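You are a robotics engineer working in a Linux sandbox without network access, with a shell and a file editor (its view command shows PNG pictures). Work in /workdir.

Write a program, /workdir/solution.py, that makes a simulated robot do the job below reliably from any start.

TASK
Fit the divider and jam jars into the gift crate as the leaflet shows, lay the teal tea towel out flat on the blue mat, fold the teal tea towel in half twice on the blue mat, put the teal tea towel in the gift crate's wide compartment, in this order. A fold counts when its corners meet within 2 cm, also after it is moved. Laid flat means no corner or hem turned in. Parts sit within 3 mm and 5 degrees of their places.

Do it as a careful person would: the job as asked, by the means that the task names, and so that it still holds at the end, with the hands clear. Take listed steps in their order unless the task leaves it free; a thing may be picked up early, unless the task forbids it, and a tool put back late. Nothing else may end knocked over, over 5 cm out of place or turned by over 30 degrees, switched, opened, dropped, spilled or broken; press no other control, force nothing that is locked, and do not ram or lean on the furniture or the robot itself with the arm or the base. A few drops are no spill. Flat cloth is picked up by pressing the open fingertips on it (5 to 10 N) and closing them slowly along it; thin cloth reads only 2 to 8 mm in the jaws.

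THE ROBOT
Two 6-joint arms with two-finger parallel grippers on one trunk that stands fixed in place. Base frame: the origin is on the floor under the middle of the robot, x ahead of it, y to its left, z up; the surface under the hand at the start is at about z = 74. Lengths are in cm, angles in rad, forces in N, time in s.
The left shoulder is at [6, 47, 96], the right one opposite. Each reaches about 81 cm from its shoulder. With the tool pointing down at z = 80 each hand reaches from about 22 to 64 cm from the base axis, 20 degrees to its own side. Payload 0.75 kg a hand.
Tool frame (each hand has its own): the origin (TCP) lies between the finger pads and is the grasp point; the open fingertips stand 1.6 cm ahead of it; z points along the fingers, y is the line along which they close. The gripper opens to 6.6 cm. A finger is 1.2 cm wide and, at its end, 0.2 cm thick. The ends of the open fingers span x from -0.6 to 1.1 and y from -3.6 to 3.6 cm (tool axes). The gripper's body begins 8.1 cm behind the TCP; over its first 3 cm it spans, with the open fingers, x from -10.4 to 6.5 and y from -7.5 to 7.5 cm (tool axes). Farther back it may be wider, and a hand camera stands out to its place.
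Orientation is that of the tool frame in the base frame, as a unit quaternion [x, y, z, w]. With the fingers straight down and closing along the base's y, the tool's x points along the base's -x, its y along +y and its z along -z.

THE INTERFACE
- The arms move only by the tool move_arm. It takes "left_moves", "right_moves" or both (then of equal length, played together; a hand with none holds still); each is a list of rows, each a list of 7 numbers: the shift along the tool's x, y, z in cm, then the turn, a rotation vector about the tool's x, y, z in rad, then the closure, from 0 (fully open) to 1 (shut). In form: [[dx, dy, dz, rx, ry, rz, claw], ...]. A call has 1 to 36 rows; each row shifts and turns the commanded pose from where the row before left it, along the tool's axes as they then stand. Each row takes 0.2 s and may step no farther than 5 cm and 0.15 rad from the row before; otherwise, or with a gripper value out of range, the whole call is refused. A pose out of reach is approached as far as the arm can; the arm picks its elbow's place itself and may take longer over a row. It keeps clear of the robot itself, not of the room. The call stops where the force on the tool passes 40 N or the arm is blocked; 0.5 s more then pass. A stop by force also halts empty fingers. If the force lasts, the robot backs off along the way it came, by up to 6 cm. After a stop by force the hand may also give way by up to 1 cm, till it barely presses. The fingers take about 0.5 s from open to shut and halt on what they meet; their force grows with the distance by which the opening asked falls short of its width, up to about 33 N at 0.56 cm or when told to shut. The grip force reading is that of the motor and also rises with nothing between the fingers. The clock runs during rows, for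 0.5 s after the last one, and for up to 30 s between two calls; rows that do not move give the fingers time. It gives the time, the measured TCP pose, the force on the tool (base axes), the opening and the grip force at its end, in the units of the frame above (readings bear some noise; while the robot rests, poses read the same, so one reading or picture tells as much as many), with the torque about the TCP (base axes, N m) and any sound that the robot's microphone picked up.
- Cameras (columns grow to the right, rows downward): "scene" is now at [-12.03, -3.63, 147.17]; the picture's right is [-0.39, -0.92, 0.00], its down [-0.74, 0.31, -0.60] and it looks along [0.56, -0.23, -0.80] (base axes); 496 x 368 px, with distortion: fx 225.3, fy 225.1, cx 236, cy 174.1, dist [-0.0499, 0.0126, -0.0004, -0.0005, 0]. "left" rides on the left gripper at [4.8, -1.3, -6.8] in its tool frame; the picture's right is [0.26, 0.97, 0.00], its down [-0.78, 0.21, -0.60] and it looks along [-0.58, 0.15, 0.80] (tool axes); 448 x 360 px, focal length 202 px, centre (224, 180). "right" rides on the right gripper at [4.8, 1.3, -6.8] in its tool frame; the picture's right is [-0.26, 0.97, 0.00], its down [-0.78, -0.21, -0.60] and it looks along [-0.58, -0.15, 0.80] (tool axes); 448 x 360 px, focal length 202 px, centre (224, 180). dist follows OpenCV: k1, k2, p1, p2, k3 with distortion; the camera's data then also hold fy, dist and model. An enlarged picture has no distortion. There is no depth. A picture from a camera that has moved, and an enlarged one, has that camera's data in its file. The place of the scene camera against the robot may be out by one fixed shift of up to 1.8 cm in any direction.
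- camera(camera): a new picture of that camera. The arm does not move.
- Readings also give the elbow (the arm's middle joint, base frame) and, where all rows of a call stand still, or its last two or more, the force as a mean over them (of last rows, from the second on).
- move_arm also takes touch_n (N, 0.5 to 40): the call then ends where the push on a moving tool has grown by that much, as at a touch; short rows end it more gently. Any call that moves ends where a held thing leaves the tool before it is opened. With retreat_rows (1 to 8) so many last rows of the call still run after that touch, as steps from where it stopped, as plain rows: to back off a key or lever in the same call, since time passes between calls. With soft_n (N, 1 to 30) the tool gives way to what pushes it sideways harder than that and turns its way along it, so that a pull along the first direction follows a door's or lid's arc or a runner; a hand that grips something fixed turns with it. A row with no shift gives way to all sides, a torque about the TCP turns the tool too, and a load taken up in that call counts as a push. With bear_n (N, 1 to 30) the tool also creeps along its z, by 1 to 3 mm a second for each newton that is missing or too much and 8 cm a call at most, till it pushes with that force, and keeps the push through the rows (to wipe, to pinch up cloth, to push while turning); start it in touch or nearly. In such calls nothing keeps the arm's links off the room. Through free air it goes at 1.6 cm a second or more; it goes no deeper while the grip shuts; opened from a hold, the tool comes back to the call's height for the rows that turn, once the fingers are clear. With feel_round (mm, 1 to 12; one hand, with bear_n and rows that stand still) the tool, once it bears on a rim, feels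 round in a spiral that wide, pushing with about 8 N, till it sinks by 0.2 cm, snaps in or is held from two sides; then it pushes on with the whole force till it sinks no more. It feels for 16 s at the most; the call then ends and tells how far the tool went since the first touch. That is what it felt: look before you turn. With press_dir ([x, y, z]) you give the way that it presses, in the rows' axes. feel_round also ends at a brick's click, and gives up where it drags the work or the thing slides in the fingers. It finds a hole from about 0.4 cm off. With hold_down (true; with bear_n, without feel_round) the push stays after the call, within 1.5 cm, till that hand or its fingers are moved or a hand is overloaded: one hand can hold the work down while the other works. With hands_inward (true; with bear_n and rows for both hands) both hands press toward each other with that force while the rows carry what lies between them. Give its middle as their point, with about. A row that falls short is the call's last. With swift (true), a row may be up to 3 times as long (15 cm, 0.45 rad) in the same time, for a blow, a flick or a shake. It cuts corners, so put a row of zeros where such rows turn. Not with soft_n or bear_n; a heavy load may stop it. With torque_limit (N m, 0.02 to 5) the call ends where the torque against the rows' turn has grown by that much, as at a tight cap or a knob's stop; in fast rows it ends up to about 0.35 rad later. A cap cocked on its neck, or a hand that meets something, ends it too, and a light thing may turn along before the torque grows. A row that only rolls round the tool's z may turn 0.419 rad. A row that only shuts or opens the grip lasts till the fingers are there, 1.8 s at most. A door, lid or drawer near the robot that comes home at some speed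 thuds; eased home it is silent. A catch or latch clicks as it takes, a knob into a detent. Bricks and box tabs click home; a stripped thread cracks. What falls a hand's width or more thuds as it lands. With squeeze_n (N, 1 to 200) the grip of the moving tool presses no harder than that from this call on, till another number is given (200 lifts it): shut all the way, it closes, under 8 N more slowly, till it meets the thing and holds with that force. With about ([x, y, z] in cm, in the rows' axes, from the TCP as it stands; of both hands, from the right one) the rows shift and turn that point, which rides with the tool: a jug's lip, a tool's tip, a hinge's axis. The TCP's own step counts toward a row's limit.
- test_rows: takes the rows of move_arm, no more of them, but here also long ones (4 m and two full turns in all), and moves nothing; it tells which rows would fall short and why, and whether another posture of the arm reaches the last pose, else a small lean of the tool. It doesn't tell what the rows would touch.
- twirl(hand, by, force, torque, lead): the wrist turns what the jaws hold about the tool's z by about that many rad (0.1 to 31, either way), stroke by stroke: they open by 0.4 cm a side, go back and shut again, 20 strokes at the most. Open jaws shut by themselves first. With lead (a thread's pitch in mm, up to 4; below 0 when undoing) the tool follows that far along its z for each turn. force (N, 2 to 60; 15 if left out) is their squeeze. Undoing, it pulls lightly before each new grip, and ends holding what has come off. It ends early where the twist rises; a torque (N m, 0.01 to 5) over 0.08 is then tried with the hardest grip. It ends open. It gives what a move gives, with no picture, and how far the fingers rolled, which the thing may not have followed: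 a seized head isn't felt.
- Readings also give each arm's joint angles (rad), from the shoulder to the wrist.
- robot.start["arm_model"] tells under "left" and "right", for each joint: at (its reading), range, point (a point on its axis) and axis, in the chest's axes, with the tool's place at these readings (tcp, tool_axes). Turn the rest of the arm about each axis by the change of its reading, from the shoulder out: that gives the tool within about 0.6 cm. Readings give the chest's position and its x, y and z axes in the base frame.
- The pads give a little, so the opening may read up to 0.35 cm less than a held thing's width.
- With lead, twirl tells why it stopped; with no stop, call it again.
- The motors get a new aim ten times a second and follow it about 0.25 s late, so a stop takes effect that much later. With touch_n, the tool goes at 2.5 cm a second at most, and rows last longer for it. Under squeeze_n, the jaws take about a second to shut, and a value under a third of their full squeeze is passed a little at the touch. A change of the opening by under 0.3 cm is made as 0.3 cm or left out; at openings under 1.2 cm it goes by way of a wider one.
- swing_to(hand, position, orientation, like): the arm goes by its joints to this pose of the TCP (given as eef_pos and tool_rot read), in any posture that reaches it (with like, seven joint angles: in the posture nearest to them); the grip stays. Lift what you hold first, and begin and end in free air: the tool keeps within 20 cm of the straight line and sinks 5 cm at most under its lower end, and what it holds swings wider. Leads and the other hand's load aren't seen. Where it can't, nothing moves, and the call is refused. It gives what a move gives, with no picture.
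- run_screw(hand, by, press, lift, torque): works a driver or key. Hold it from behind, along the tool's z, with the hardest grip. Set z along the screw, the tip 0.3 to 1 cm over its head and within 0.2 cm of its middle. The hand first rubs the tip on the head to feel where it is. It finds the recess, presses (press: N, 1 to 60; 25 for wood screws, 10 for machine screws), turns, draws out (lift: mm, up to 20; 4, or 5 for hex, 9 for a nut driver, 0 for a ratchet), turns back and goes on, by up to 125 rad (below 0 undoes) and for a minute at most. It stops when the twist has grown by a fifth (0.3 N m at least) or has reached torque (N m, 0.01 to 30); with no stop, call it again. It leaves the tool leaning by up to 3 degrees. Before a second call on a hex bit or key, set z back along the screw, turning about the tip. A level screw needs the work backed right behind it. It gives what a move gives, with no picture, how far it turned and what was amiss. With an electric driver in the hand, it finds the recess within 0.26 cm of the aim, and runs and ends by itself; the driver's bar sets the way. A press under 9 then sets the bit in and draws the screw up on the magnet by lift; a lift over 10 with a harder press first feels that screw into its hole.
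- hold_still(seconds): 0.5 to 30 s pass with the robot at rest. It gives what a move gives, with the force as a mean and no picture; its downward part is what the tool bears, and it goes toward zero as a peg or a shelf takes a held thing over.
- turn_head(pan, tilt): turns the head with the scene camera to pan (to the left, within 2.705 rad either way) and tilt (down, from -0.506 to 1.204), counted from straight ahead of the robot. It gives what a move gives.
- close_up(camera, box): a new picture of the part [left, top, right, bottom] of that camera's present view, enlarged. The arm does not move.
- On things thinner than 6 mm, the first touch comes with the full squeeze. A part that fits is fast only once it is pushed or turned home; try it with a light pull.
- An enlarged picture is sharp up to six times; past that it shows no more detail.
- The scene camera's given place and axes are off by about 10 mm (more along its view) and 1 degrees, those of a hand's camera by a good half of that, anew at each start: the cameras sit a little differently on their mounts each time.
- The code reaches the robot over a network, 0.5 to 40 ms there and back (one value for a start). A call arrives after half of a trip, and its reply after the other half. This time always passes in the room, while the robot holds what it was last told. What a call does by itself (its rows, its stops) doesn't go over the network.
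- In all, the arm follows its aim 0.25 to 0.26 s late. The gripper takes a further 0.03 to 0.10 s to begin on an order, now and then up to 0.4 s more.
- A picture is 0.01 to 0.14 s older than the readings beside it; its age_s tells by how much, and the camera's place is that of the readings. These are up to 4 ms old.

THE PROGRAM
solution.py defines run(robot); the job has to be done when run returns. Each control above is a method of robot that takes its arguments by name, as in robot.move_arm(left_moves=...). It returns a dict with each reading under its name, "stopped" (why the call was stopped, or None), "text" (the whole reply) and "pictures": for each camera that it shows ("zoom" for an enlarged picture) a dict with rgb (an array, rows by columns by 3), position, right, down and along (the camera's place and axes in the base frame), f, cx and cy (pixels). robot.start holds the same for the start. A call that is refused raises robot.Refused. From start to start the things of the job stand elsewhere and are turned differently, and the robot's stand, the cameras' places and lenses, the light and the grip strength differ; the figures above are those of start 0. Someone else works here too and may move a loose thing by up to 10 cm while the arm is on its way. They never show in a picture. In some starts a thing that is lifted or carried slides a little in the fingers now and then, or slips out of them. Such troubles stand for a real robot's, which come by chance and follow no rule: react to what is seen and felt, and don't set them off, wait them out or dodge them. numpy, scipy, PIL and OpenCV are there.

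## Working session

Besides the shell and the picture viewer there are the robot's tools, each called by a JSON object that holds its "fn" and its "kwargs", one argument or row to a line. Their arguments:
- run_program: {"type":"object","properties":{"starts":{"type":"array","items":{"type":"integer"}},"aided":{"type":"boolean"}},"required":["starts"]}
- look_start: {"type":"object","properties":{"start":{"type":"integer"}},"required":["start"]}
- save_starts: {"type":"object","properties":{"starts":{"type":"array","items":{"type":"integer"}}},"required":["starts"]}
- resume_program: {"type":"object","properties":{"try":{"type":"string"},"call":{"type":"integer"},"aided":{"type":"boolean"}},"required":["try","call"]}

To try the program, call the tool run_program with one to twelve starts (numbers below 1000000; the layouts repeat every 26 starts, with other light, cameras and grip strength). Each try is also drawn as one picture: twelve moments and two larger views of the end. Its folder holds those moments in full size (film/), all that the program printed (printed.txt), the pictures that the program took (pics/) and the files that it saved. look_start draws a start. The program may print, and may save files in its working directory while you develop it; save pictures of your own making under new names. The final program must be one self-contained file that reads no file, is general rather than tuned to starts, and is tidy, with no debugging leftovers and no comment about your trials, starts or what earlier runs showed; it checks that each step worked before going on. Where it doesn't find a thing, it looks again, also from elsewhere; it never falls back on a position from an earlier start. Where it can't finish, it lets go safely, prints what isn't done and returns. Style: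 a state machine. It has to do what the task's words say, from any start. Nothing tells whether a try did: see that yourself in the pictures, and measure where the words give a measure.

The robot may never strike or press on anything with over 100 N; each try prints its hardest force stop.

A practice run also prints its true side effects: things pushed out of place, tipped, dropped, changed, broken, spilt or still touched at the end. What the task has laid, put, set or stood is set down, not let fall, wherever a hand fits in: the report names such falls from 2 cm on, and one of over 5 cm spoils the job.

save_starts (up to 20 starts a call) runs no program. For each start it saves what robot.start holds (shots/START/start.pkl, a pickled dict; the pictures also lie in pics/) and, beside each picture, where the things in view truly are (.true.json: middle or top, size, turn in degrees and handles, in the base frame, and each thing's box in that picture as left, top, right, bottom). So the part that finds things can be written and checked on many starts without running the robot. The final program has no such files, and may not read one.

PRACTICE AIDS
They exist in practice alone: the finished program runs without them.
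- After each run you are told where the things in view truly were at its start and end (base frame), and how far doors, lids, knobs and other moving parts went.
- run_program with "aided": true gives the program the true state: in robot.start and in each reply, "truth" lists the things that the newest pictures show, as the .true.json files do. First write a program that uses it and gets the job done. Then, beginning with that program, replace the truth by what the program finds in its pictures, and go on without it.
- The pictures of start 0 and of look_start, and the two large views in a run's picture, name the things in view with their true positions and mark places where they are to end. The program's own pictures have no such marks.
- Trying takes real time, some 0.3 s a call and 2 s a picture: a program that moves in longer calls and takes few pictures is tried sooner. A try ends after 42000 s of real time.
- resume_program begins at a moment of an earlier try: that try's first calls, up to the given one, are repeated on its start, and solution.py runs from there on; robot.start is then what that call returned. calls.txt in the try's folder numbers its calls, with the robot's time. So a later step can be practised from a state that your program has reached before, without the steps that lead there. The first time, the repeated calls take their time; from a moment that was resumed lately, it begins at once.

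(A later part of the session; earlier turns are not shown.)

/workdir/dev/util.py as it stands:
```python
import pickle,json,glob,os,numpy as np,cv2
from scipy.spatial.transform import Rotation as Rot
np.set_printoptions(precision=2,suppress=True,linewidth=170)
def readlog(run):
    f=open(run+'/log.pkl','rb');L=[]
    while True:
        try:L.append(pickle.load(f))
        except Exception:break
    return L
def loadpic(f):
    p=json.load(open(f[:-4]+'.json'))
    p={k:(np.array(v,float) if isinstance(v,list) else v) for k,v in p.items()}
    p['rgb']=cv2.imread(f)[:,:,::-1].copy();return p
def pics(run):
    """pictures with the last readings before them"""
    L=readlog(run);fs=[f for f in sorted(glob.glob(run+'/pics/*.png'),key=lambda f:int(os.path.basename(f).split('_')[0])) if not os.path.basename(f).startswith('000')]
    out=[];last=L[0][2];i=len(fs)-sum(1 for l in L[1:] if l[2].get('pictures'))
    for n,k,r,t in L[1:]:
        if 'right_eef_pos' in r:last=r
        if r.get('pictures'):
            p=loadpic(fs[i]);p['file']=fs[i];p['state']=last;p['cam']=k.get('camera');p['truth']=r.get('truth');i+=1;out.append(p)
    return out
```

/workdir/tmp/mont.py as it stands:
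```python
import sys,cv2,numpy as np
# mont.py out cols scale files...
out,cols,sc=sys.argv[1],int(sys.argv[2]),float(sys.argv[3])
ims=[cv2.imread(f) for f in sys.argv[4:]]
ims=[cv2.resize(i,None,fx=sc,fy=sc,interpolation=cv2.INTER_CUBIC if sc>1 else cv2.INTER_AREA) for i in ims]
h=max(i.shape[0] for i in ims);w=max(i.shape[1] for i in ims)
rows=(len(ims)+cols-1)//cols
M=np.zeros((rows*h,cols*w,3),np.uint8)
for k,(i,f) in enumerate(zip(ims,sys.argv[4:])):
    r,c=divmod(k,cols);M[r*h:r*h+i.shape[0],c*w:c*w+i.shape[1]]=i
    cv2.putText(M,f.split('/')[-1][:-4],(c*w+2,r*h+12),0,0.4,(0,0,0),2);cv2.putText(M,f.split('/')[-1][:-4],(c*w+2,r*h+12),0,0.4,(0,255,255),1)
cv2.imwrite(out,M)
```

```bash
cd /workdir; cat src/20_vision.py src/30_rig.py
```

```text
# ---------------------------------------------------------------- pictures

class View:
    """A picture without distortion and the pose of the camera that took it (axes: right, down, along)."""

    def __init__(self, picture, pose=None):
        self.rgb = picture["rgb"].astype(np.float32)
        self.f, self.centre = picture["f"], np.array([picture["cx"], picture["cy"]], float)
        axes = np.array([picture["right"], picture["down"], picture["along"]], float).T
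        self.given = Pose(picture["position"], Rotation.from_matrix(axes).as_matrix())
        self.pose = pose or self.given

    def project(self, points, pose=None):
        p = (pose or self.pose).inv()(points)
        return self.centre + self.f * p[..., :2] / np.maximum(p[..., 2:], 0.1)

    def rays(self, pixels):
        """Directions in the camera's own axes."""
        p = (np.asarray(pixels, float) - self.centre) / self.f
        return np.concatenate([p, np.ones_like(p[..., :1])], axis=-1)

    def onto(self, pixels, z=TABLE_Z, pose=None):
        """Where these pixels lie on the level plane at height z."""
        pose = pose or self.pose
        d = self.rays(pixels) @ pose.R.T
        return pose.p[:2] + d[..., :2] * (z - pose.p[2]) / np.minimum(d[..., 2:], -0.02)

    def sample(self, image, pixels):
        pixels = np.asarray(pixels, np.float32)
        flat = pixels.reshape(-1, pixels.shape[-2] if pixels.ndim > 2 else 1, 2)
        values = cv2.remap(image, flat[..., 0], flat[..., 1], cv2.INTER_LINEAR)
        return values.reshape(pixels.shape[:-1] + image.shape[2:])

    def sees(self, pixels):
        return np.all((pixels >= 0) & (pixels <= np.array(self.rgb.shape[1::-1]) - 1), axis=-1)


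def plan_points(centre, half, pitch):
    """The points of a raster that covers centre ± half; its first axis runs along x."""
    axes = [c + np.arange(-h, h + pitch / 2, pitch) for c, h in zip(centre, half)]
    return np.stack(np.meshgrid(*axes, indexing="ij"), axis=-1)


def disc(radius):
    return cv2.getStructuringElement(cv2.MORPH_ELLIPSE, (2 * int(radius) + 1,) * 2)


def opened(mask, radius):
    return cv2.morphologyEx(mask.astype(np.uint8), cv2.MORPH_OPEN, disc(radius)) > 0


def closed(mask, radius):
    return cv2.morphologyEx(mask.astype(np.uint8), cv2.MORPH_CLOSE, disc(radius)) > 0


# ---------------------------------------------------------------- the mat, whose grid calibrates cameras and arms

MAT_HALF = np.array([21.0, 26.0])
GRID = 2.0


def is_blue(rgb):
    r, g, b = np.moveaxis(cv2.GaussianBlur(rgb, (0, 0), 1.5), -1, 0)
    return (b - g > 0.13 * b) & (b > 60) & (g > 0.98 * r)


def is_pale(rgb):
    return (np.ptp(rgb, axis=-1) < 0.25 * rgb.max(axis=-1)) & (rgb[..., 1] > 90)


def find_mat(view):
    """The mat's middle: the place where its outline holds the most blue and the least bare table."""
    pitch = 0.5
    points = plan_points((45.0, 0.0), MAT_HALF + 25, pitch)
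    top = view.sample(view.rgb, view.project(at(points, TABLE_Z)))
    blue = is_blue(top)
    votes = blue.astype(np.float32) - opened(is_pale(top) & ~blue, 1.5 / pitch)
    score = cv2.boxFilter(votes, -1, tuple((2 * MAT_HALF[::-1] / pitch + 1).astype(int)),
                          borderType=cv2.BORDER_CONSTANT)
    return points[np.unravel_index(score.argmax(), score.shape)] if score.max() > 0.15 else None


def mat_cell(views, mat):
    """The shift by whole grid cells that puts the mat's outline where these views show it."""
    normals = np.repeat([[1, 0], [-1, 0], [0, 1], [0, -1]], 50, axis=0)
    outline = mat + MAT_HALF * (normals + np.abs(normals[:, ::-1]) * np.tile(np.linspace(-1, 1, 50), 4)[:, None])
    shifts = plan_points((0, 0), (4 * GRID,) * 2, GRID).reshape(-1, 2)
    score = np.zeros(len(shifts))
    for view in views:
        blue, pale = (mask.astype(np.float32) for mask in (is_blue(view.rgb), is_pale(view.rgb)))
        inner, outer = (view.project(at(outline + shifts[:, None] + d * normals, TABLE_Z)) for d in (-0.8, 0.8))
        score += np.sum(view.sample(blue, inner) * view.sample(pale, outer) - view.sample(blue, outer), axis=1)
    print('cell', shifts[score.argmax()], np.sort(score)[::-1][:3])  # DBG
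    return shifts[score.argmax()]


def grid_points(view, mat):
    """Pixels on the mat's lines, the axis (0 or 1) that each one fixes, and a pixel's size along that axis."""
    blue = ndimage.binary_erosion(closed(is_blue(view.rgb), 3), iterations=3)
    grey = view.rgb[..., 0] + view.rgb[..., 1]
    xx, xy, yy = (ndimage.gaussian_filter(grey, 1.1, order=o) for o in ((0, 2), (1, 1), (2, 0)))
    ridge = np.maximum(np.hypot((xx - yy) / 2, xy) - (xx + yy) / 2, 0) * blue
    line = blue & (ridge > np.percentile(ridge[blue], 85)) if blue.any() else blue
    angle = np.arctan2(*(cv2.GaussianBlur(t * ridge, (0, 0), 1.5)[line] for t in (-2 * xy, yy - xx))) / 2
    pixels, normal = np.argwhere(line)[:, ::-1].astype(float), along(angle).T
    points = view.onto(pixels)
    way = np.abs(unit(view.onto(pixels + across(normal.T).T) - points))
    axis = way.argmin(axis=1)
    size = np.abs(view.onto(pixels + normal) - points)[np.arange(len(axis)), axis]
    keep = (way.max(axis=1) > 0.92) & (size < 0.33) & np.all(np.abs(points - mat) < MAT_HALF + 1, axis=1)
    return pixels[keep][::2], axis[keep][::2], size[keep][::2]


def fit_grid(view, mat):
    """The camera's pose from the mat's lines, taken in the grid cell nearest to view.pose; None if they don't show."""
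    pixels, axis, size = grid_points(view, mat)
    if len(pixels) < 300:
        return None

    def off_line(pose, use):
        value = view.onto(pixels[use], pose=pose)[np.arange(use.sum()), axis[use]] - (mat + MAT_HALF)[axis[use]]
        return (value + GRID / 2) % GRID - GRID / 2

    points = view.onto(pixels)
    radius = max((np.linalg.norm(points - seed, axis=1) for seed in points[::20]), key=lambda r: (r < 4).sum())
    phase = [np.angle(np.exp(2j * np.pi / GRID * off_line(view.pose, (radius < 4) & (axis == k))).sum())
             for k in (0, 1)]
    start, x = view.pose.shifted(at(phase, 0) * -GRID / (2 * np.pi)), np.zeros(6)
    for reach in (4, 6, 9, 13, 19, 28, 70):
        use = radius < reach
        fit = least_squares(lambda x: np.r_[off_line(start.nudged(x), use) / np.hypot(size[use], 0.03),
                                            x[:3] / 0.02, x[3:] / 0.5], x, loss="cauchy", f_scale=1.5, max_nfev=12)
        x = fit.x
    if np.mean(np.abs(fit.fun) < 1.2) < 0.7:
        return None
    pose = start.nudged(x)
    return pose.shifted(at(GRID * np.round((view.pose.p - pose.p) / GRID), 0))


def fit_arm(arm, given_mount, shots):
    """Sets the arm's joint offsets, base shift and camera mount from (joints, reading, camera pose) of some views."""
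    spread = np.repeat([0.006, 0.04, 2.0, 0.008, 0.5], 3)

    def misfit(x):
        arm.offsets, arm.base, arm.mount = x[:6], x[6:9], given_mount.nudged(x[9:])
        errors = [seen.offset_from(arm.true_pose(q, reading) @ arm.mount) for q, reading, seen in shots]
        return np.r_[(np.array(errors) / np.repeat([0.002, 0.05], 3)).ravel(), x / spread]

    spread[0], spread[8] = 0.025, 0.15
    return np.median(np.abs(misfit(least_squares(misfit, np.zeros(15), loss="soft_l1", x_scale=spread).x)))


# ---------------------------------------------------------------- the robot with its cameras

class Rig(Body):
    """The robot in a frame that is tied to the mat; the head stays still once the mat is found."""

    def __init__(self, robot):
        super().__init__(robot)
        self.mat = self.scene = None

    def park(self, *arms, opening=None):
        routes = {}
        for arm in arms or self.arms:
            rest = Pose([32.0, 42.0 * np.sign(arm.shoulder[1]), TABLE_Z + 30], pointing_down(0.0))
            routes[arm] = [arm.reach(at(arm.tip, max(arm.tip[2], TABLE_Z + 14)), arm.yaw) or arm.pose, rest]
        self.move(routes, opening=opening)

    def look(self, arm):
        picture = self.robot.camera(camera=arm.side)["pictures"][arm.side]
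        return View(picture, arm.mount and arm.pose @ arm.mount)

    def survey(self, centre, half, z=(TABLE_Z, TABLE_Z)):
        """An enlarged scene picture of the box over centre ± half."""
        corners = np.array([at(np.add(centre, np.multiply(half, s)), h)
                            for s in ((-1, -1), (-1, 1), (1, 1), (1, -1)) for h in z])
        pixels = self.scene.project(corners)
        middle, size = (pixels.max(axis=0) + pixels.min(axis=0)) / 2, np.array(self.scene.rgb.shape[1::-1])
        half_box = size * min(0.5, (np.ptp(pixels, axis=0) / size).max() / 2)
        middle = np.clip(middle, half_box, size - half_box)
        box = [int(v) for v in (*middle - half_box, *middle + half_box)]
        return View(self.robot.close_up(camera="scene", box=box)["pictures"]["zoom"], self.scene.pose)

    def aim_head(self, pan):
        """Turns the head to the table, finds the mat and calibrates the scene camera on it."""
        self.note(self.robot.turn_head(pan=pan, tilt=0.9))
        self.scene = View(self.robot.camera(camera="scene")["pictures"]["scene"])
        mat = find_mat(self.scene)
        view = None if mat is None else self.survey(mat, MAT_HALF + 3)
        pose = view and fit_grid(view, mat)
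        if pose is None:
            raise Retry("the mat is not in view")
        view.pose = pose
        self.mat = mat + mat_cell([view], mat)
        self.scene.pose = pose

    def calibrate(self, arm):
        """Finds the arm's joint offsets and its camera's mount from views of the mat in several postures."""
        side = np.sign(arm.shoulder[1])
        spots = [(-20, 4, 28, 0.8, 0.0), (-8, 2, 20, 0.0, 0.0), (-2, 0, 14, 0.7, 0.0), (4, 0, 10, 1.5, 0.15), (6, 2, 12, 0.6, -0.2),
                 (-10, -4, 9, -0.3, 0.2), (-6, -4, 14, -1.1, 0.0), (-2, 0, 10, -1.9, -0.15)]
        shots, views = [], []
        for x, y, height, roll, lean in spots:
            xy = self.mat + [x, y - (10 if side < 0 else 0)]
            way = unit(xy - arm.shoulder[:2])
            xy = arm.shoulder[:2] + way * min(dist(xy, arm.shoulder[:2]), 63.0)
            self.go(arm, arm.reach(at(xy, TABLE_Z + height), heading(way) + side * roll, lean * across(way)),
                    opening=FULL_OPENING)
            view = self.look(arm)
            view.pose = fit_grid(view, self.mat)
            if view.pose:
                views.append(view)
                shots.append((arm.q, arm.reading, view.pose))
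                misfit = fit_arm(arm, arm.reading.inv() @ view.given, shots)
                self.note(self.reply)
        if len(shots) < 4 or misfit > 1.5:
            raise Retry(f"the {arm.side} hand could not be calibrated")
        arm.base = arm.base + at(-mat_cell(views, self.mat), 0)
        self.note(self.reply)
        print('cal', arm.side, len(shots), misfit, np.degrees(arm.offsets), arm.base)  # DBG
```

```bash
cd /workdir; cat dev/cl.py; cat dev/logwrap.py dev/mk.sh dev/rp.py
```

```text
perp=across
class X:
    def __init__(s,robot):
        s.r=_Log(robot); s.b=Rig(s.r); s.L,s.R=s.b.arms
        s.L.offsets=np.radians([-0.42,0.06,-0.12,1.51,0.02,1.34]); s.L.base=np.array([-.05,-.08,-.08])
        s.R.offsets=np.radians([-0.02,0.08,-0.07,-0.2,1.18,2.02]); s.R.base=np.array([.36,.09,-.07]); s.b.note(s.b.reply)
        for a in s.b.arms: a.claw=claw_for(a.width) if a.width>1 else 1.; s.b.jump(a,a.pose)
    def home(s): s.b.park()
    def T(s,box=[160,100,330,230]):
        s.r.close_up(camera='scene',box=box); s.t=s.r.thing('towel'); s.c=np.array(s.t['own_corners']); return s.c
    def hand(s,a): s.r.close_up(camera=a.side,box=[84,20,364,244])
def cc(s,tag='',box=[160,100,330,230]):
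    s.T(box); t=s.t; print(s.r.n,tag,'w',s.L.width,s.R.width,'top',t['top_z'],t['lies_open'],s.c.tolist()); return s.c[:,:2]
def tool(arm,tip,yaw,level=True,extra=(0,0)):
    P=arm.reach(np.array(tip,float),yaw,np.array(extra),level)
    if P is None: print('unreachable',arm.side,tip,yaw); raise Retry
    return P
def hover(s,arm,P,opening,h=.9):
    b=s.b; far=dist(arm.pose.p,P.p)>10
    b.go(arm,*([P.shifted([0,0,8])] if far else []),P.shifted([0,0,3]),opening=opening)
    b.go(arm,P.shifted([0,0,h]),step=1); return arm.pose.p-P.p
def cpinch(s,arm,C,d,yaw,w=4,inset=1.4,force=5,travel=None,roll=.015,n=12,lift=2):
    travel=w if travel is None else travel
    G=C+d*(inset+travel); Q=tool(arm,at(G,74.1),yaw,extra=d*roll)
    yo=Q.R[:,1]*np.sign(Q.R[:,1]@at(d,0))
    P=Q.shifted(at(-d*travel,0)+yo*w/2); e=hover(s,arm,P,w)
    k=np.r_[np.zeros(7),np.arange(1,n+1)/n,1,1]
    st=s.b.press(arm,force,[at(Q.p-P.p,0)*t for t in k],w*(1-k)); e1=arm.pose.p-Q.p
    s.b.jump(arm,Q.shifted([0,0,lift])); print(' pinch',arm.side,arm.width,e,e1,arm.pose.p-Q.p,st or '')
    if arm.width<.1: raise Retry
    return G
def smooth(s,arm,out,w=4.5,force=3,n=12,up=5):
    k=np.r_[np.zeros(5),np.arange(1,n+1)/n,1]; p0=arm.pose
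    st=s.b.press(arm,force,[at(out,0)*w/2*t for t in k],w*k); e=arm.pose.p-p0.p-at(out,0)*w/2
    s.b.jump(arm,arm.pose.shifted([0,0,up])); print(' smooth',arm.side,e,st or '')
def pair(s,keys,span,ya,step=2.5):
    """keys: (x,y,h,angle of the line R->L); ya: tool yaws relative to that line"""
    ro={a:[tool(a,at(np.array([x,y])+sg*span/2*along(t),74.1+h),t+ya[a],level=h<3) for x,y,h,t in keys] for a,sg in((s.L,1),(s.R,-1))}
    st=s.b.move(ro,step=step)
    if st: print('STOP',st[:100])
def release(s,outs,w=5,n=8,up=5):
    b=s.b; k=np.arange(1,n+1)/n
    b.send({a:a.rows([a.command.shifted(at(o,0)*w/2*t) for t in k],[claw_for(w*t) for t in k]) for a,o in outs.items()})
    b.move({a:[a.pose.shifted(at(o*.5,1.5)),a.pose.shifted(at(o*.5,up))] for a,o in outs.items()},step=1)
def pair(s,keys,span,ya,step=2.5,lean=.7):
    """keys: (x,y,h,angle of the line R->L,hang 0..1)"""
    ro={a:[tool(a,at(np.array([x,y])+sg*span/2*along(t),74.1+h),t+ya[a]*(1-u),level=h<3,extra=-sg*along(t)*lean*u) for x,y,h,t,u in keys] for a,sg in((s.L,1),(s.R,-1))}
    st=s.b.move(ro,step=step)
    if st: print('STOP',st[:100])
def gather(s,arm,xy,yaw,w=5,force=5,n=14,lift=0,shift=(0,0),w1=0):
    """xy: where the lowest edge of the fingertips bears"""
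    Q=tool(arm,at(xy,74.1),yaw); ex=Q.R[:,0]; lo=np.interp(ex[2],[-.06,.06],[1.1,-.6])
    Q=tool(arm,at(xy,74.1)-ex*lo,yaw); e=hover(s,arm,Q,w)
    k=np.r_[np.zeros(7),np.arange(1,n+1)/n,1,1]
    st=s.b.press(arm,force,[at(shift,0)*t for t in k],w+(w1-w)*k); e1=arm.pose.p-Q.p
    s.b.jump(arm,arm.pose.shifted([0,0,1.2+lift])); print(' gather',arm.side,arm.width,e,e1,round(ex[2],2),st or '')
    return Q
def pr(s,keys,span,step=2.5,**o):
    """keys: (x,y,h,angle of the line R->L,roll: tips trail toward -x of the pair, inward lean)"""
    ro={}
    for a,sg in((s.L,1),(s.R,-1)):
        ro[a]=[tool(a,at(np.array([x,y])+sg*span/2*along(t),74.1+h),t+s.ya[a],level=True,extra=perp(along(t))*roll) for x,y,h,t,roll in keys]
    st=s.b.move(ro,step=step,**o)
    if st: print('STOP',st[:100])
def slip_off(s,arms,out,w=2.5,n=5):
    """open with the lower finger staying put, then draw the fingers off"""
    b=s.b; k=np.arange(1,n+1)/n; rows={}
    for a in arms:
        y=a.command.R[:,1]; y=y*np.sign(y@at(-out,1)); rows[a]=a.rows([a.command.shifted(y*w/2*t) for t in k],[claw_for(w*t) for t in k])
    b.send(rows)
    b.move({a:[a.pose.shifted(at(out*2.5,.8)),a.pose.shifted(at(out*4,3)),a.pose.shifted(at(out*4,8))] for a in arms},step=1)
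def midfold(x,far,near,pf,pn,w,Y,xh,half,W=[150,20,370,220],ff=5,fn=5):
    L,R=x.L,x.R; b=x.b; d=unit(pf-pn); yaw=heading(d); c0=x.T()[:,:2]; u=perp(d)
    gather(x,far,pf,yaw,w,ff); c=x.T()[:,:2]; x.hand(far); print('  along',(c-c0)@u,'across',(c-c0)@d)
    x.adj(c,c0) if hasattr(x,'adj') else 0
    gather(x,near,pn,yaw,w,fn); c=x.T()[:,:2]; x.hand(near); print('  along',(c-c0)@u,'across',(c-c0)@d)
    t=heading(L.tip-R.tip); x.ya={a:wrap(yaw-t) for a in (L,R)}; span=dist(L.tip[:2],R.tip[:2])+.3; mid=(L.tip+R.tip)[:2]/2; H=np.pi/2; h=half-w/2
    print('span',span)
    pr(x,[(*mid,h*.5,t,0),(*(mid*.7+.3*np.array([xh,Y])),h+2,.8*t+.2*H,0),(xh,Y,h+3,H,0),(xh-5,Y,h+2,H,0)],span); cc(x,'hang',W)
    pr(x,[(xh-3,Y,h,H,0),(xh+4,Y,h-4,H,.1),(xh+h*.6,Y,h*.5,H,.3),(xh+h-2,Y,3,H,.5),(xh+h,Y,.8,H,.5)],span,step=1.5); cc(x,'down')
    slip_off(x,(L,R),along(0)); x.home(); return cc(x,'rel')
def solo(x,a,keys,yaw,step=2.5,**o):
    """keys: (xy,h,lean vector)"""
    st=x.b.go(a,*[tool(a,at(np.array(p,float),74.1+h),yaw,level=False,extra=np.array(l,float)) for p,h,l in keys],step=step,**o)
    if st: print('STOP',st[:100])
def profile(L,slack=10,roll=.5):
    """(distance before the end, height, roll)"""
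    T=L-2+slack
    return [(T,L+1,0),(T-slack,L-2,.1*roll),((L-2)*.5,(L-2)*.5+.3,.6*roll),(2,2.5,roll),(0,.8,roll)]
def gaps(c):
    return [round(dist(c[i],c[j]),1) for i,j in((0,1),(2,3),(0,3),(1,2),(0,2),(1,3))]
def fold1(x,inset=1.5,w=5,xe=49,Y=-7,W=[150,20,370,220]):
    b=x.b; L,R=b.arms
    c=cc(x); pl=(c[0]+c[1])/2; pr_=(c[2]+c[3])/2; d=unit(pl-pr_); t=heading(d); u=perp(d)
    gather(x,R,pr_+inset*d,t,w,5); c1=x.T()[:,:2]; x.hand(R); print('  moved',(c1-c)@u,(c1-c)@d)
    pl=(c1[0]+c1[1])/2
    gather(x,L,pl-inset*d,t-np.pi,w,5); c1=x.T()[:,:2]; x.hand(L); print('  moved',(c1-c)@u,(c1-c)@d)
    t=heading(L.tip-R.tip); x.ya={R:0,L:-np.pi}; span=dist(L.tip[:2],R.tip[:2])+.3; mid=(L.tip+R.tip)[:2]/2; H=np.pi/2; h=14.5
    P=profile(h)
    pr(x,[(*mid,h*.5,t,0),(*mid,h+3,t,0),(xe-P[0][0],Y,h+3,H,0)],span); cc(x,'hang',W)
    pr(x,[(xe-s,Y,z,H,r) for s,z,r in P],span,step=1.5); cc(x,'down')
    slip_off(x,(L,R),along(0)); x.home(); c=cc(x,'rel'); print(gaps(c)); return c
def fold2(x,inset=4.5,w=5,force=7,pre=None,lay=-np.pi/2,end=(42,-18),W=[150,20,370,220],slack=10):
    b=x.b; L,R=b.arms
    c=cc(x); hem=c.mean(0); u=unit(c[0]+c[1]-c[2]-c[3]); d=-perp(u); yaw=heading(d); m=hem+inset*d
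    if pre:
        gather(x,R,hem+pre*d,yaw,w,force); c1=x.T()[:,:2]; print('  moved',(c1-c)@u,(c1-c)@d)
        x.hand(R); b.grip([R],w,4); b.go(R,R.pose.shifted([0,0,4])); cc(x,"pre")
    gather(x,R,m,yaw,w,force); c1=x.T()[:,:2]; x.hand(R); print('  moved',(c1-c)@u,(c1-c)@d)
    Z=(0,0); v=along(lay); P=profile(20.5,slack); end=np.array(end,float)
    solo(x,R,[(m,8,Z)],yaw,1.5); cc(x,'8',W)
    y2=lay+np.pi/2
    solo(x,R,[(m,24,Z)],yaw,1.5); solo(x,R,[(end-v*P[0][0],24,Z)],y2); cc(x,'24',W)
    solo(x,R,[(end-v*s,z,-v*r) for s,z,r in P],y2,1.5); cc(x,'down')
    slip_off(x,(R,),v); x.home(); c=cc(x,'rel'); print(gaps(c)); return c
def variant():
    p='/workdir/tmp/variant'; n=int(open(p).read()); open(p,'w').write(str(n+1)); print('VARIANT',n); return n
def strip_frame(c):
    hem=c.mean(0); u=unit(c[0]+c[1]-c[2]-c[3]); return hem,u,-perp(u)
def hang_lay(x,m,yaw,lay=-np.pi/2,end=(40,-22),slack=10,L=20.5,W=[150,20,370,220]):
    R=x.R; Z=(0,0); v=along(lay); P=profile(L,slack); end=np.array(end,float); y2=lay+np.pi/2
    solo(x,R,[(m,24,Z)],yaw,1.5); solo(x,R,[(end-v*P[0][0],24,Z)],y2); cc(x,'24',W)
    solo(x,R,[(end-v*s,z,-v*r) for s,z,r in P],y2,1.5)
    slip_off(x,(R,),v); x.home(); c=cc(x,'rel'); print(gaps(c)); return c
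def lower_pose(arm,xy,v,yaw,roll,w,h=0.):
    """tool whose outer (lower) fingertip is at xy, h above the mat, leaning toward v"""
    P=tool(arm,at(xy,74.1+h),yaw,level=True,extra=v*roll); y=P.R[:,1]*np.sign(P.R[:,1]@at(v,1))
    P=tool(arm,at(xy,74.1+h)+y*w/2,yaw,level=True,extra=v*roll)
    low=min(0,P.R[2,0]*1.1,-P.R[2,0]*.6)
    return P.shifted([0,0,-low+.2*np.sin(roll)]),y
def scoop(x,arm,E,v,yaw,roll=.6,w=5,depth=2.,force=2,back=1.5,trace=None,n=8):
    b=x.b; P,y=lower_pose(arm,E-v*back,v,yaw,roll,w); e=hover(x,arm,P,w,.7)
    path=[np.zeros(3)]*5+[at(v*(back+depth)*t,0) for t in np.arange(1,n+1)/n]
    if trace is not None:
        m=int(np.linalg.norm(trace)/.6); path+=[path[-1]+at(trace*t,0) for t in np.arange(1,m+1)/m]
    st=b.press(arm,force,path,[w]*len(path)); e1=arm.pose.p-P.p-path[-1]; x.hand(arm)
    k=np.arange(1,7)/6
    b.send({arm:arm.rows([arm.command.shifted(-y*w/2*t+UP*.25) for t in k]+[arm.command.shifted(-y*w/2+UP*.25)]*2,[claw_for(w*(1-t)) for t in k]+[1,1])})
    b.jump(arm,arm.pose.shifted([0,0,1.5])); print(' scoop',arm.side,arm.width,e,e1,st or '')
def hang_lay(x,m,yaw,lay=-np.pi/2,end=(40,-25),slack=5,L=20.5,drag=12,hd=1.5,roll=.6,W=[150,20,370,220]):
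    R=x.R; Z=(0,0); v=along(lay); P=profile(L,slack,roll); end=np.array(end,float); y2=lay+np.pi/2; e0=end-v*drag
    solo(x,R,[(m,L+3.5,Z)],yaw,1.5); solo(x,R,[(e0-v*P[0][0],L+3.5,Z)],y2); cc(x,'24',W)
    solo(x,R,[(e0-v*s,max(z,hd),-v*r) for s,z,r in P],y2,1.5); print(gaps(cc(x,'down')))
    solo(x,R,[(end,hd,-v*roll),(end,.8,-v*roll)],y2,1.5); print(gaps(cc(x,'dragged')))
    slip_off(x,(R,),v); x.home(); c=cc(x,'rel'); print(gaps(c)); return c
class Bar:
    def __init__(s,x,stretch=.2):
        s.x=x; L,R=x.L,x.R; s.t=heading(L.tip-R.tip); s.mid=(L.tip+R.tip)/2; F=Pose(s.mid,rot_z(s.t)); s.rel={}
        for a,sg in((L,1),(R,-1)):
            P=F.inv()@a.pose; s.rel[a]=P.shifted([sg*stretch/2,0,-(a.tip[2]-s.mid[2])])
    def go(s,keys,step=2.5):
        """keys: (xy,h,angle,roll: tips toward the left of R->L)"""
        ro={a:[Pose(at(np.array(p,float),74.1+h),rot_z(t)@turn([r,0,0]))@P for p,h,t,r in keys] for a,P in s.rel.items()}
        m={a.side:[round(a.margin(P),2) for P in r] for a,r in ro.items()}
        if min(min(v) for v in m.values())<0: print('margins',m); raise Retry
        st=s.x.b.move(ro,step=step)
        if st: print('STOP',st[:100])
def gather(s,arm,xy,yaw,w=5,force=5,n=14,lift=0,shift=(0,0),w1=0,extra=(0,0),h=.9):
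    """xy: where the lowest edge of the fingertips bears"""
    Q=tool(arm,at(xy,74.1),yaw,extra=extra); ex=Q.R[:,0]; lo=np.interp(ex[2],[-.06,.06],[1.1,-.6])
    Q=tool(arm,at(xy,74.1)-ex*lo,yaw,extra=extra); e=hover(s,arm,Q,w,h)
    k=np.r_[np.zeros(7),np.arange(1,n+1)/n,1,1]
    st=s.b.press(arm,force,[at(shift,0)*t for t in k],w+(w1-w)*k); e1=arm.pose.p-Q.p
    s.b.jump(arm,arm.pose.shifted([0,0,1.2+lift])); print(' gather',arm.side,arm.width,e,e1,round(ex[2],2),st or '')
    return Q
def fold2(x,ic=14.5,ih=2,lift=2,W=[150,20,370,220]):
    b=x.b; L,R=b.arms
    c=x.T()[:,:2]; hem,u,d=strip_frame(c); yaw=heading(d)
    def g(a,p,w,f,**k):
        gather(x,a,p,yaw,w,f,**k); c1=x.T()[:,:2]; print('  moved',(c1-c)@u,(c1-c)@d)
        if 'w1' in k: b.go(a,a.pose.shifted([0,0,4]))
    g(R,hem+ic*d,6.6,3,w1=2.); g(R,hem+ic*d,6.6,2,lift=lift); x.hand(R)
    P=tool(L,at(hem+ih*d,80),yaw,extra=d*.5); b.go(L,P.shifted(at(u*22,8)),P.shifted(at(u*12,0)),P,opening=6.6)
    g(L,hem+ih*d,6.6,2,extra=d*.5); x.hand(L)
    if min(L.width,R.width)<.28: return
    return fold2b(x)
def fold2b(x,W=[150,20,370,220],H=2.1):
    b=x.b; L,R=b.arms
    B=Bar(x); t=B.t; t=H+wrap(t-H); m=B.mid[:2]; h=18.5; P=profile(h,5); e=np.array([33,-10.]); v=along(H-np.pi/2)
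    B.go([(m,10,t,0),((34,-6),h+3,t,0),((33,-6),h+3,(t+H)/2,-.1),((38,-7),h+3,H,-.3),(e+v*P[0][0],h+2,H,-.5)]); cc(x,'hang',W)
    B.go([(e+v*s,z,H,-.3-.2*s/P[0][0]) for s,z,r in P],1.5); print(gaps(cc(x,'down')))
    slip_off(x,(L,R),-v); b.move({a:[a.pose.shifted([0,sg*12,4])] for a,sg in((L,1),(R,-1))}); x.home(); c=cc(x,'rel'); print(gaps(c)); return c
def epinch(s,arm,E,d,yaw,w=5,deep=3,force=3,roll=.03,n=12,lift=1.5):
    """E: point on the edge, d: inward; the inner finger stays `deep` inside while the outer one sweeps in"""
    Q=tool(arm,at(E+d*deep,74.1),yaw,extra=d*roll); yo=Q.R[:,1]*np.sign(Q.R[:,1]@at(d,0))
    P=Q.shifted(at(-d*w,0)+yo*w/2); e=hover(s,arm,P,w)
    k=np.r_[np.zeros(7),np.arange(1,n+1)/n,1,1]
    st=s.b.press(arm,force,[at(Q.p-P.p,0)*t for t in k],w*(1-k)); e1=arm.pose.p-Q.p
    s.b.jump(arm,Q.shifted([0,0,lift])); print(' pinch',arm.side,arm.width,e,e1,st or '')
    return E+d*deep
def flip(x,kind,W=[150,20,370,220],yf=-22):
    b=x.b; L,R=b.arms; Z=(0,0)
    c=cc(x); hem,u,d=strip_frame(c); C=(c[2]+c[3])/2
    if kind=='diag': din=unit(u+d); G=epinch(x,R,C,din,heading(din)-np.pi/2,w=5,deep=3.5); off=(2.5,2.5)
    else: G=epinch(x,R,C+d*kind[0],u,heading(d),w=5,deep=kind[1]); off=(kind[1],kind[0])
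    yaw=R.yaw; cc(x,'held'); x.hand(R)
    solo(x,R,[(G+u*1,8,Z),((G[0],yf),23,Z)],yaw,1.5); c=cc(x,'up',W)
    T=(c[0]+c[1])/2; F=np.array([G[0],yf]); u=unit(T+off[1]*d-F); d=-perp(u); T=T+off[1]*d-off[0]*u
    if kind=='diag': yaw=heading(unit(d-u))+np.pi/2
    solo(x,R,[(F+u*2,20,Z),((F+T)/2,13,-u*.15),(T-u*2,4,-u*.3),(T,1.2,-u*.3)],yaw,1.5); print(gaps(cc(x,'down'))); x.hand(R)
    slip_off(x,(R,),u); x.home(); c=cc(x,'rel'); print(gaps(c)); return c
def epinch(s,arm,E,d,yaw,w=5,deep=3,force=5,dh=.35,n=14,lift=1.5,wmin=1.5):
    """E: point on the edge, d: inward; the inner finger stays `deep` inside, dh above the outer one, which sweeps in"""
    def pose(o):
        r=np.arcsin(dh/max(o,wmin)); return tool(arm,at(E+d*(deep-o/2*np.cos(r)),74.1+o/2*np.sin(r)),yaw,extra=d*r)
    P=pose(w); e=hover(s,arm,P,w); ws=w*(1-np.r_[np.zeros(7),np.arange(1,n+1)/n,1,1]); c0=arm.command
    cm=[Pose(c0.p+Q.p-P.p,Q.R@P.R.T@c0.R) for Q in map(pose,ws)]
    st=s.b.send({arm:arm.rows(cm,[claw_for(o) for o in ws])},bear_n=force,press_dir=(c0.R.T@-UP).tolist()); Q=pose(0); e1=arm.pose.p-Q.p
    s.b.jump(arm,Q.shifted([0,0,lift])); print(' pinch',arm.side,arm.width,e,e1,st or '')
    return E+d*deep
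def flip(x,inset=3.5,deep=3,W=[150,20,370,220],yf=-24,hh=22):
    b=x.b; L,R=b.arms; Z=(0,0)
    c=cc(x); hem,u,d=strip_frame(c); C=(c[2]+c[3])/2
    G=epinch(x,R,C+d*inset,u,heading(d),w=deep+2,deep=deep,force=8,dh=.35)
    yaw=R.yaw
    solo(x,R,[(G+u*1,8,Z),((G[0],yf),hh,Z)],yaw,1.5); c=cc(x,'up',W)
    T=(c[0]+c[1])/2; F=np.array([G[0],yf]); u=unit(T+inset*d-F); d=-perp(u); T=T+inset*d-deep*u; yaw=heading(d)
    solo(x,R,[(F+u*2,hh-3,Z),((F+T)/2,hh*.55,-u*.15)],yaw,1.5); cc(x,'mid',W)
    solo(x,R,[(T-u*2,4,-u*.3),(T,1.2,-u*.5)],yaw,1.5); print(gaps(cc(x,'down'))); x.hand(R)
    slip_off(x,(R,),u); x.home(); c=cc(x,'rel'); print(gaps(c)); return c
def flip(x,inset=3.5,deep=3,force=3,dh=.35,W=[150,20,370,220],yf=14,hh=22):
    b=x.b; L,R=b.arms; Z=(0,0)
    c=cc(x); hem,u,d=strip_frame(c); C=(c[0]+c[1])/2; u=-u
    G=epinch(x,L,C+d*inset,u,heading(d),w=deep+2,deep=deep,force=force,dh=dh); x.hand(L)
    yaw=L.yaw
    solo(x,L,[(G+u*1,8,Z),((G[0],yf),hh,Z)],yaw,1.5); c=cc(x,'up',W)
    T=(c[2]+c[3])/2; F=np.array([G[0],yf]); u=unit(T+inset*d-F); d=perp(u); T=T+inset*d-deep*u; yaw=heading(d)
    solo(x,L,[(F+u*2,hh-3,Z),((F+T)/2,hh*.55,-u*.15)],yaw,1.5); cc(x,'mid',W)
    solo(x,L,[(T-u*2,4,-u*.15),(T,1.2,-u*.2)],yaw,1.5); print(gaps(cc(x,'down'))); x.hand(L)
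    slip_off(x,(L,),u); x.home(); c=cc(x,'rel'); print(gaps(c)); return c
def lowflip(x,inset=7,hh=5,deep=3,force=3,dh=.35,W=[130,80,350,245],drag=22):
    b=x.b; L,R=b.arms; Z=(0,0)
    c=cc(x); hem,u,d=strip_frame(c); C=(c[0]+c[1])/2; u=-u
    G=epinch(x,L,C+d*inset,u,heading(d),w=deep+2,deep=deep,force=force,dh=dh)
    yaw=L.yaw; F=G-u*drag
    solo(x,L,[(F,1.5,Z)],yaw,2.5); c=cc(x,'dragged',W)
    T=(c[2]+c[3])/2; u=unit(T+inset*d-F); d=perp(u); T=T+inset*d-deep*u; yaw=heading(d)
    solo(x,L,[(F+u*1.5,hh*.7,-u*.2),(F+u*5,hh,-u*.5),(F+u*10,hh,-u*.5)],yaw,1.5); cc(x,'turned',W)
    solo(x,L,[((F+T)/2,hh,-u*.5)],yaw,1.5); cc(x,'mid',W)
    solo(x,L,[(T-u*3,hh*.7,-u*.3),(T,1.2,-u*.3)],yaw,1.5); print(gaps(cc(x,'down'))); x.hand(L)
    slip_off(x,(L,),u); x.home(); c=cc(x,'rel'); print(gaps(c)); return c
def lowflip(x,inset=7,hh=5,deep=3,force=3,dh=.35,W=[130,80,350,245],drag=24,lip=2.2,h2=None):
    b=x.b; L,R=b.arms; Z=(0,0); h2=h2 or hh
    c=x.T()[:,:2]; hem,u,d=strip_frame(c); C=(c[0]+c[1])/2; u=-u
    G=epinch(x,L,C+d*inset,u,heading(d),w=deep+2,deep=deep,force=force,dh=dh)
    yaw=L.yaw; F=G-u*drag
    solo(x,L,[(F,1.5,Z)],yaw,2.5); c=x.T()[:,:2]
    T=(c[2]+c[3])/2; u=unit(T+inset*d-F); d=perp(u); T=T+inset*d-lip*u; yaw=heading(d)
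    solo(x,L,[(F+u*1.5,hh*.7,-u*.2),(F+u*5,hh,-u*.5),(F+u*15,hh,-u*.5),(T-u*10,h2,-u*.4),(T-u*2,h2,-u*.3)],yaw,1.5)
    for i in range(5):
        c=x.T()[:,:2]; T=(c[2]+c[3])/2+inset*d-lip*u; rest=(T-L.tip[:2])@u; print('  rest',round(rest,1),x.c.tolist())
        if rest<1.3: break
        solo(x,L,[(T-u*.8,h2,-u*.3)],yaw,1)
    solo(x,L,[(T,1.2,-u*.3)],yaw,1); print(gaps(cc(x,'down'))); x.hand(L)
    slip_off(x,(L,),u); x.home(); c=cc(x,'rel'); print(gaps(c)); return c,u
def carry(x,u,inset=7,deep=3,dh=.7,roll=1.2,W=[130,80,350,245]):
    b=x.b; R=x.R; Z=(0,0); c=x.T()[:,:2]; d=perp(u); C=c.mean(0); C=C+u*((c-C)@u).max()
    G=epinch(x,R,C+d*inset,-u,heading(d),w=deep+2,deep=deep,force=3,dh=dh); x.hand(R); yaw=R.yaw
    solo(x,R,[(G,4,Z),(G-u*3,12,u*roll*.4),(G-u*8,24,u*roll*.5)],yaw,1.5); print(gaps(cc(x,'hang',[150,20,370,220]))); x.hand(R)
    v=along(-.3); E=np.array([52,-14.]); y2=heading(perp(v))
    solo(x,R,[(E-v*22,24,v*roll)],y2,2.5); print(gaps(cc(x,'hang',[150,20,370,220])))
    solo(x,R,[(E-v*20,19,v*roll),(E-v*16,16,v*roll*.8),(E-v*8,10,v*roll*.4),(E-v*2,3,Z),(E,1.2,Z)],y2,1.5); print(gaps(cc(x,'down')))
    slip_off(x,(R,),v); x.home(); c=cc(x,'rel'); print(gaps(c)); return c
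def carry2(x,R,off=0,deep=3,dh=.7,force=3,roll=0,W=[130,80,350,245],drag=2):
    b=x.b; Z=(0,0); c=cc(x); u=np.array([0,-1.]); d=perp(u); C=c.mean(0)
    G=epinch(x,R,C+d*16.7-u*(11-off),-d,heading(-u) if R is x.R else heading(u),w=deep+2.5,deep=deep,force=force,dh=dh); x.hand(R); yaw=R.yaw; print(gaps(cc(x,'held')))
    solo(x,R,[(G,3,Z),(G-d*3,10,Z),(G-d*8,18,Z)],yaw,1.5); print(gaps(cc(x,'hang',[150,20,370,220]))); x.hand(R)
    v=along(.6); E=np.array([50,8.]); y2=yaw+.6; L=16.5-deep
    solo(x,R,[(E-v*(L+drag),18,Z)],y2,2.5)
    solo(x,R,[(E-v*(L+drag),L+1,Z),(E-v*(L-1+drag*.5),L-2.5,Z),(E-v*(L*.5+drag*.5),L*.5,-v*roll*.5),(E-v*2,2.5,-v*roll),(E,1.2,-v*roll)],y2,1.5); print(gaps(cc(x,'down')))
    slip_off(x,(R,),v); x.home(); c=cc(x,'rel'); print(gaps(c)); return c


import pickle as _pk, time as _tm
np.set_printoptions(precision=2, suppress=True, linewidth=170)
class _Log:
    def __init__(s, robot):
        s.r = robot; s.start = robot.start; s.Refused = robot.Refused; s.f = open('log.pkl', 'wb'); s.n = 0
        s.truth = robot.start.get('truth')
        _pk.dump(('start', {}, s.strip(robot.start), 0), s.f)
    def strip(s, r):
        r = dict(r); r['pictures'] = {c: {k: v for k, v in p.items() if k != 'rgb'} for c, p in r.get('pictures', {}).items()}; return r
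    def __getattr__(s, name):
        def f(**k):
            t = _tm.time(); s.n += 1; r = getattr(s.r, name)(**k); s.truth = r.get('truth')
            _pk.dump((name, k, s.strip(r), _tm.time() - t), s.f); s.f.flush(); return r
        return f
    def thing(s, name):
        return next((t for t in s.truth or [] if name in t['name']), None)
#!/bin/bash
# mk.sh eN [extra files]
cd /workdir; e=$1; shift; cat src/[0-8]*.py dev/logwrap.py "$@" dev/$e.py > solution.py
"""Offline helpers: load the sources, replay a logged run."""
import glob,os,pickle,json,sys,numpy as np,cv2
sys.path.insert(0,'/workdir/dev')
from util import readlog,loadpic
for _f in sorted(glob.glob('/workdir/src/[0-8]*.py')): exec(compile(open(_f).read(),_f,'exec'))
np.set_printoptions(precision=2,suppress=True,linewidth=170)
class End(Exception): pass
class Replay:
    class Refused(Exception): pass
    def __init__(s,run):
        s.L=readlog(run); s.start=s.L[0][2]; s.n=0
        fs=[f for f in sorted(glob.glob(run+'/pics/*.png'),key=lambda f:int(os.path.basename(f).split('_')[0])) if not os.path.basename(f).startswith('000')]
        ns=[n for n,l in enumerate(s.L) if n and l[2].get('pictures')]; s.files=dict(zip(ns,fs[len(fs)-len(ns):]))
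    def __getattr__(s,name):
        def f(**k):
            s.n+=1
            if s.n>=len(s.L) or s.L[s.n][0]!=name: raise End(s.n,name)
            r=dict(s.L[s.n][2]); s.truth=r.get('truth')
            if r.get('pictures'): r['pictures']={c:dict(p,rgb=cv2.imread(s.files[s.n])[:,:,::-1].copy()) for c,p in r['pictures'].items()}
            return r
        return f
def data(run):
    D=pickle.load(open(run+'/data.pkl','rb'))
    for k,v in D.items():
        if isinstance(v,dict) and 'rgb' in v: D[k]=View(v)
    D['hand']=[View(v) for v in D.get('hand',[])]
    return D
def sheet(ims,cols,scale=1.,out='/workdir/tmp/m.png'):
    ims=[np.clip(np.asarray(i,np.float32),0,255).astype(np.uint8) for i in ims]; ims=[np.dstack([i]*3) if i.ndim==2 else i for i in ims]
    ims=[cv2.resize(i,None,fx=scale,fy=scale,interpolation=cv2.INTER_AREA if scale<1 else cv2.INTER_CUBIC) for i in ims]
    h=max(i.shape[0] for i in ims)+2; w=max(i.shape[1] for i in ims)+2; M=np.zeros((-(-len(ims)//cols)*h,cols*w,3),np.uint8)
    for k,i in enumerate(ims): r,c=divmod(k,cols); M[r*h:r*h+i.shape[0],c*w:c*w+i.shape[1]]=i
    cv2.imwrite(out,M[:,:,::-1])
def dots(im,px,col=(255,0,0),r=1):
    im=np.ascontiguousarray(im,np.float32).copy()
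    for u in np.reshape(px,(-1,2)): cv2.circle(im,tuple(np.clip(u,-999,9999).round().astype(int).tolist()),r,col,-1)
    return im
```

```bash
cd /workdir; cat dev/ba2.py; cat dev/e44.py; cat tmp/t.py; cat dev/m.py
```

```text
from util import *
from scipy.optimize import least_squares
from scipy.ndimage import map_coordinates
P=[p for p in pics('runs/005_start0') if 'zoom' not in p['file']][:13]
for n in (7,9):
    p=loadpic(f'runs/004_start0/pics/00{n}_zoom.png');p['state']=readlog('runs/005_start0')[1][2];P.append(p)
Rc=Rot.from_euler('z',170,degrees=True).as_matrix();tc=np.array([49,-46.1,74])
def cam(p):
    R=np.stack([p['right'],p['down'],p['along']],1);R=Rot.from_matrix(R).as_matrix();return Rc.T@R,Rc.T@(p['position']-tc)
def proj(p,R,t,X):
    c=(X-t)@R;z=np.maximum(c[:,2],.5);return np.stack([p['cx']+p['f']*c[:,0]/z,p['cy']+p['f']*c[:,1]/z],1)
names='px pitch pr zr rx wt lr'.split()
m0=np.array([-11.3,5.3,2.4,2.0,-8.4,.7,2.1])
LID=np.array([[9.3,4.5],[2.8,8.8],[9.3,-4.5],[2.8,-8.8],[2.8,0]])
def model(m):
    px,pitch,pr,zr,rx,wt,lr=m;X=[];T=[];N=[];C=[]
    def line(a,b,n,c,k=30):
        x=np.linspace(a,b,k+2)[1:-1];X.append(x);d=np.array(b,float)-a;T.append(np.tile(d/np.linalg.norm(d),(k,1)));N.append(np.tile(n,(k,1)));C.append(np.full(k,c))
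    for s in(-1,1):
        for o,sg,c in((wt/2,-1,0),(-wt/2,1,1)):
            line([s*(14.4+o),-13,4.2],[s*(14.4+o),13,4.2],[s*sg,0,0],c);line([-13.5,s*(13.85+o),4.2],[13.5,s*(13.85+o),4.2],[0,s*sg,0],c)
    line([rx,-12,zr],[rx,12,zr],[-1,0,0],1)
    a=np.linspace(0,2*np.pi,24,endpoint=False);r=np.stack([np.cos(a),np.sin(a),0*a],1);t=np.stack([-np.sin(a),np.cos(a),0*a],1)
    for k in range(-2,3):X.append([px,k*pitch,zr]+pr*r);T.append(t);N.append(r);C.append(np.full(24,1))
    for l in LID:X.append([*l,7.4]+lr*r);T.append(t);N.append(-r);C.append(np.full(24,2))
    return [np.concatenate(v) for v in(X,T,N,C)]
def match(p,R,t,m,w):
    X,T,N,C=model(m);u=proj(p,R,t,X);tt=proj(p,R,t,X+.05*T)-u;tt/=np.linalg.norm(tt,axis=1)[:,None]+1e-9
    n=np.stack([-tt[:,1],tt[:,0]],1);n*=np.sign(((proj(p,R,t,X+.05*N)-u)*n).sum(1))[:,None]
    s=np.arange(-w-1,w+1.01,.5);Q=u[:,None]+s[None,:,None]*n[:,None]-.5
    im=cv2.GaussianBlur(p['rgb'].astype(np.float32),(0,0),.6)
    V=cv2.remap(im,Q[...,0].astype(np.float32),Q[...,1].astype(np.float32),cv2.INTER_LINEAR)
    G=V[:,2:]-V[:,:-2]
    g=np.where(C[:,None]==0,G@[1,1,-1.],np.where(C[:,None]==1,G@[1,1,0.],np.linalg.norm(G,axis=2)*1.5))
    i=np.clip((g*np.exp(-.5*(s[1:-1]/w)**2)).argmax(1),1,g.shape[1]-2);k=np.arange(len(u))
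    a,b,c=g[k,i-1],g[k,i],g[k,i+1];d=s[1:-1][i]+.5*np.clip(.5*(a-c)/(a-2*b+c-1e-9),-1,1)
    ok=(b>10)&(V.max(2).min(1)>70)&(((X-t)@R)[:,2]>2)&~((C==2)&(((X-t)*N).sum(1)>0))
    return np.where(ok)[0],(u+d[:,None]*n)[ok],n[ok]
def pose(p,x):
    R,t=cam(p);return R@Rot.from_rotvec(x[:3]).as_matrix(),t+R@x[3:]
xs=np.tile([0,-.03,0,0,0,0.],(len(P),1));m=m0.copy();f=1
for it,w in enumerate([8,6,4,3,3,2,2,2,2]):
    M=[match(p,*pose(p,x),m,w*(p['f']/202)**.7) for p,x in zip(P,xs)]
    def res(v):
        mm=v[:7] if it>2 else m;X=model(mm)[0];o=[]
        for j,(p,(i,q,n)) in enumerate(zip(P,M)):
            x=v[8+6*j:14+6*j];pp=dict(p,f=p['f']*(v[7] if it>4 else 1));o+=[((proj(pp,*pose(p,x),X[i])-q)*n).sum(1)/(p['f']/202)**.7,x/[.1,.1,.1,2,2,2]]
        return np.concatenate(o+[(v[:8]-[*m0,1])*.1])
    r=least_squares(res,np.r_[m,f,xs.ravel()],loss='cauchy',f_scale=w/5,max_nfev=8);m=r.x[:7];f=r.x[7];xs=r.x[8:].reshape(-1,6)
    print(it,m,round(f,4),np.median(abs(r.fun)).round(3))
ims=[]
for p,x in zip(P,xs):
    R,t=pose(p,x);s=p['state'];Rt=Rot.from_quat(s['right_tool_rot']).as_matrix();pt=np.array(s['right_eef_pos'])
    R0,t0=cam(p);D=Rc@R@R0.T@Rc.T;tcp=Rc@t+tc+D@(pt-p['position'])
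    print(np.array(s['right_joint angles']),'rot(base)',np.degrees(Rot.from_matrix(D).as_rotvec()),'rot(tool)',np.degrees(Rt.T@Rot.from_matrix(D).as_rotvec()),'tcp b',tcp-pt,'t',Rt.T@(tcp-pt))
    im=cv2.resize(p['rgb'][:,:,::-1],None,fx=2,fy=2,interpolation=cv2.INTER_CUBIC)
    for u in proj(dict(p,f=p['f']*f),R,t,model(m)[0]):cv2.circle(im,tuple(np.clip(u*2-.5,-999,9999).round().astype(int).tolist()),1,(255,0,0),-1)
    ims.append(im)
pickle.dump([(dict(p,f=p['f']*f),*pose(p,x)) for p,x in zip(P,xs)],open('tmp/ba.pkl','wb'))
cv2.imwrite('tmp/m.png',np.hstack([ims[4],ims[-1]]))
def run(robot):
    r=_Log(robot); g=Rig(r); g.park(opening=6.6); g.aim_head(-0.05); D={}
    for a in g.arms: g.calibrate(a); g.park(a)
    D['n']=r.n; D['mat']=g.mat; D['scene']=g.scene; D['cal']={a.side:(a.offsets,a.base,a.mount) for a in g.arms}
    R=g.right; g.go(R,R.reach(np.array([30,-60,104.]),-.5)); D['all']=g.survey((48,-20),(28,45)); D['truth']=T={t['name']:t for t in r.truth}
    D['shift']=sh=g.mat-T['blue mat']['top'][:2]; c=T['gift crate']['centre'][:2]+sh
    D['crate']=g.survey(c,(21,21),(74,82)); D['towel']=g.survey((45,15),(25,20))
    lf=T.get('jam gift leaflet')
    if lf: D['leaf']=g.survey(lf['centre'][:2]+sh,(10,22),(74,100))
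    D['hand']=[]; y=heading(c-R.shoulder[:2])
    for dy in (0,1.2):
        g.go(R,R.reach(at(c-along(y+dy)*14,74+22),y+dy)); D['hand'].append(g.look(R))
    print('shift',sh,lf and (lf['centre'],lf['yaw']))
    for k,v in list(D.items()):
        f=lambda v:dict(rgb=v.rgb.astype(np.uint8),f=v.f,cx=v.centre[0],cy=v.centre[1],position=v.pose.p,right=v.pose.R[:,0],down=v.pose.R[:,1],along=v.pose.R[:,2])
        if isinstance(v,View): D[k]=f(v)
        if k=='hand': D[k]=[f(w) for w in v]
    D['cal']={k:(o,b,m.p,m.R) for k,(o,b,m) in D['cal'].items()}
    _pk.dump(D,open('data.pkl','wb'))
exec(open('/workdir/dev/rp.py').read())
import time
for s in range(12):
    t=time.time(); r=Replay(f'runs/076_start{s}'); g=Rig(r); g.park(opening=6.6); g.aim_head(-.05)
    for a in g.arms: g.calibrate(a); g.park(a)
    D=data(f'runs/076_start{s}'); print(s,D['shift'],g.mat-D['mat'],round(time.time()-t))
    D['cal']={a.side:(a.offsets,a.base,a.mount.p,a.mount.R) for a in g.arms}; pickle.dump(D['cal'],open(f'tmp/cal{s}.pkl','wb'))
import sys,subprocess,glob; sys.path.insert(0,'/workdir/dev')
from util import *
# m.py cams cols scale [run] [a b]
cams=sys.argv[1].split(','); run=sys.argv[4] if len(sys.argv)>4 and sys.argv[4]!='-' else sorted(glob.glob('/workdir/runs/*'))[-1]
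ps=[p for p in pics(run) if p['cam'] in cams or 'all' in cams]
if len(sys.argv)>5: ps=ps[slice(*[int(v) if v else None for v in sys.argv[5].split(':')])]
subprocess.run(['python3','/workdir/tmp/mont.py','/workdir/tmp/m.png',sys.argv[2],sys.argv[3]]+[p['file'] for p in ps])
```

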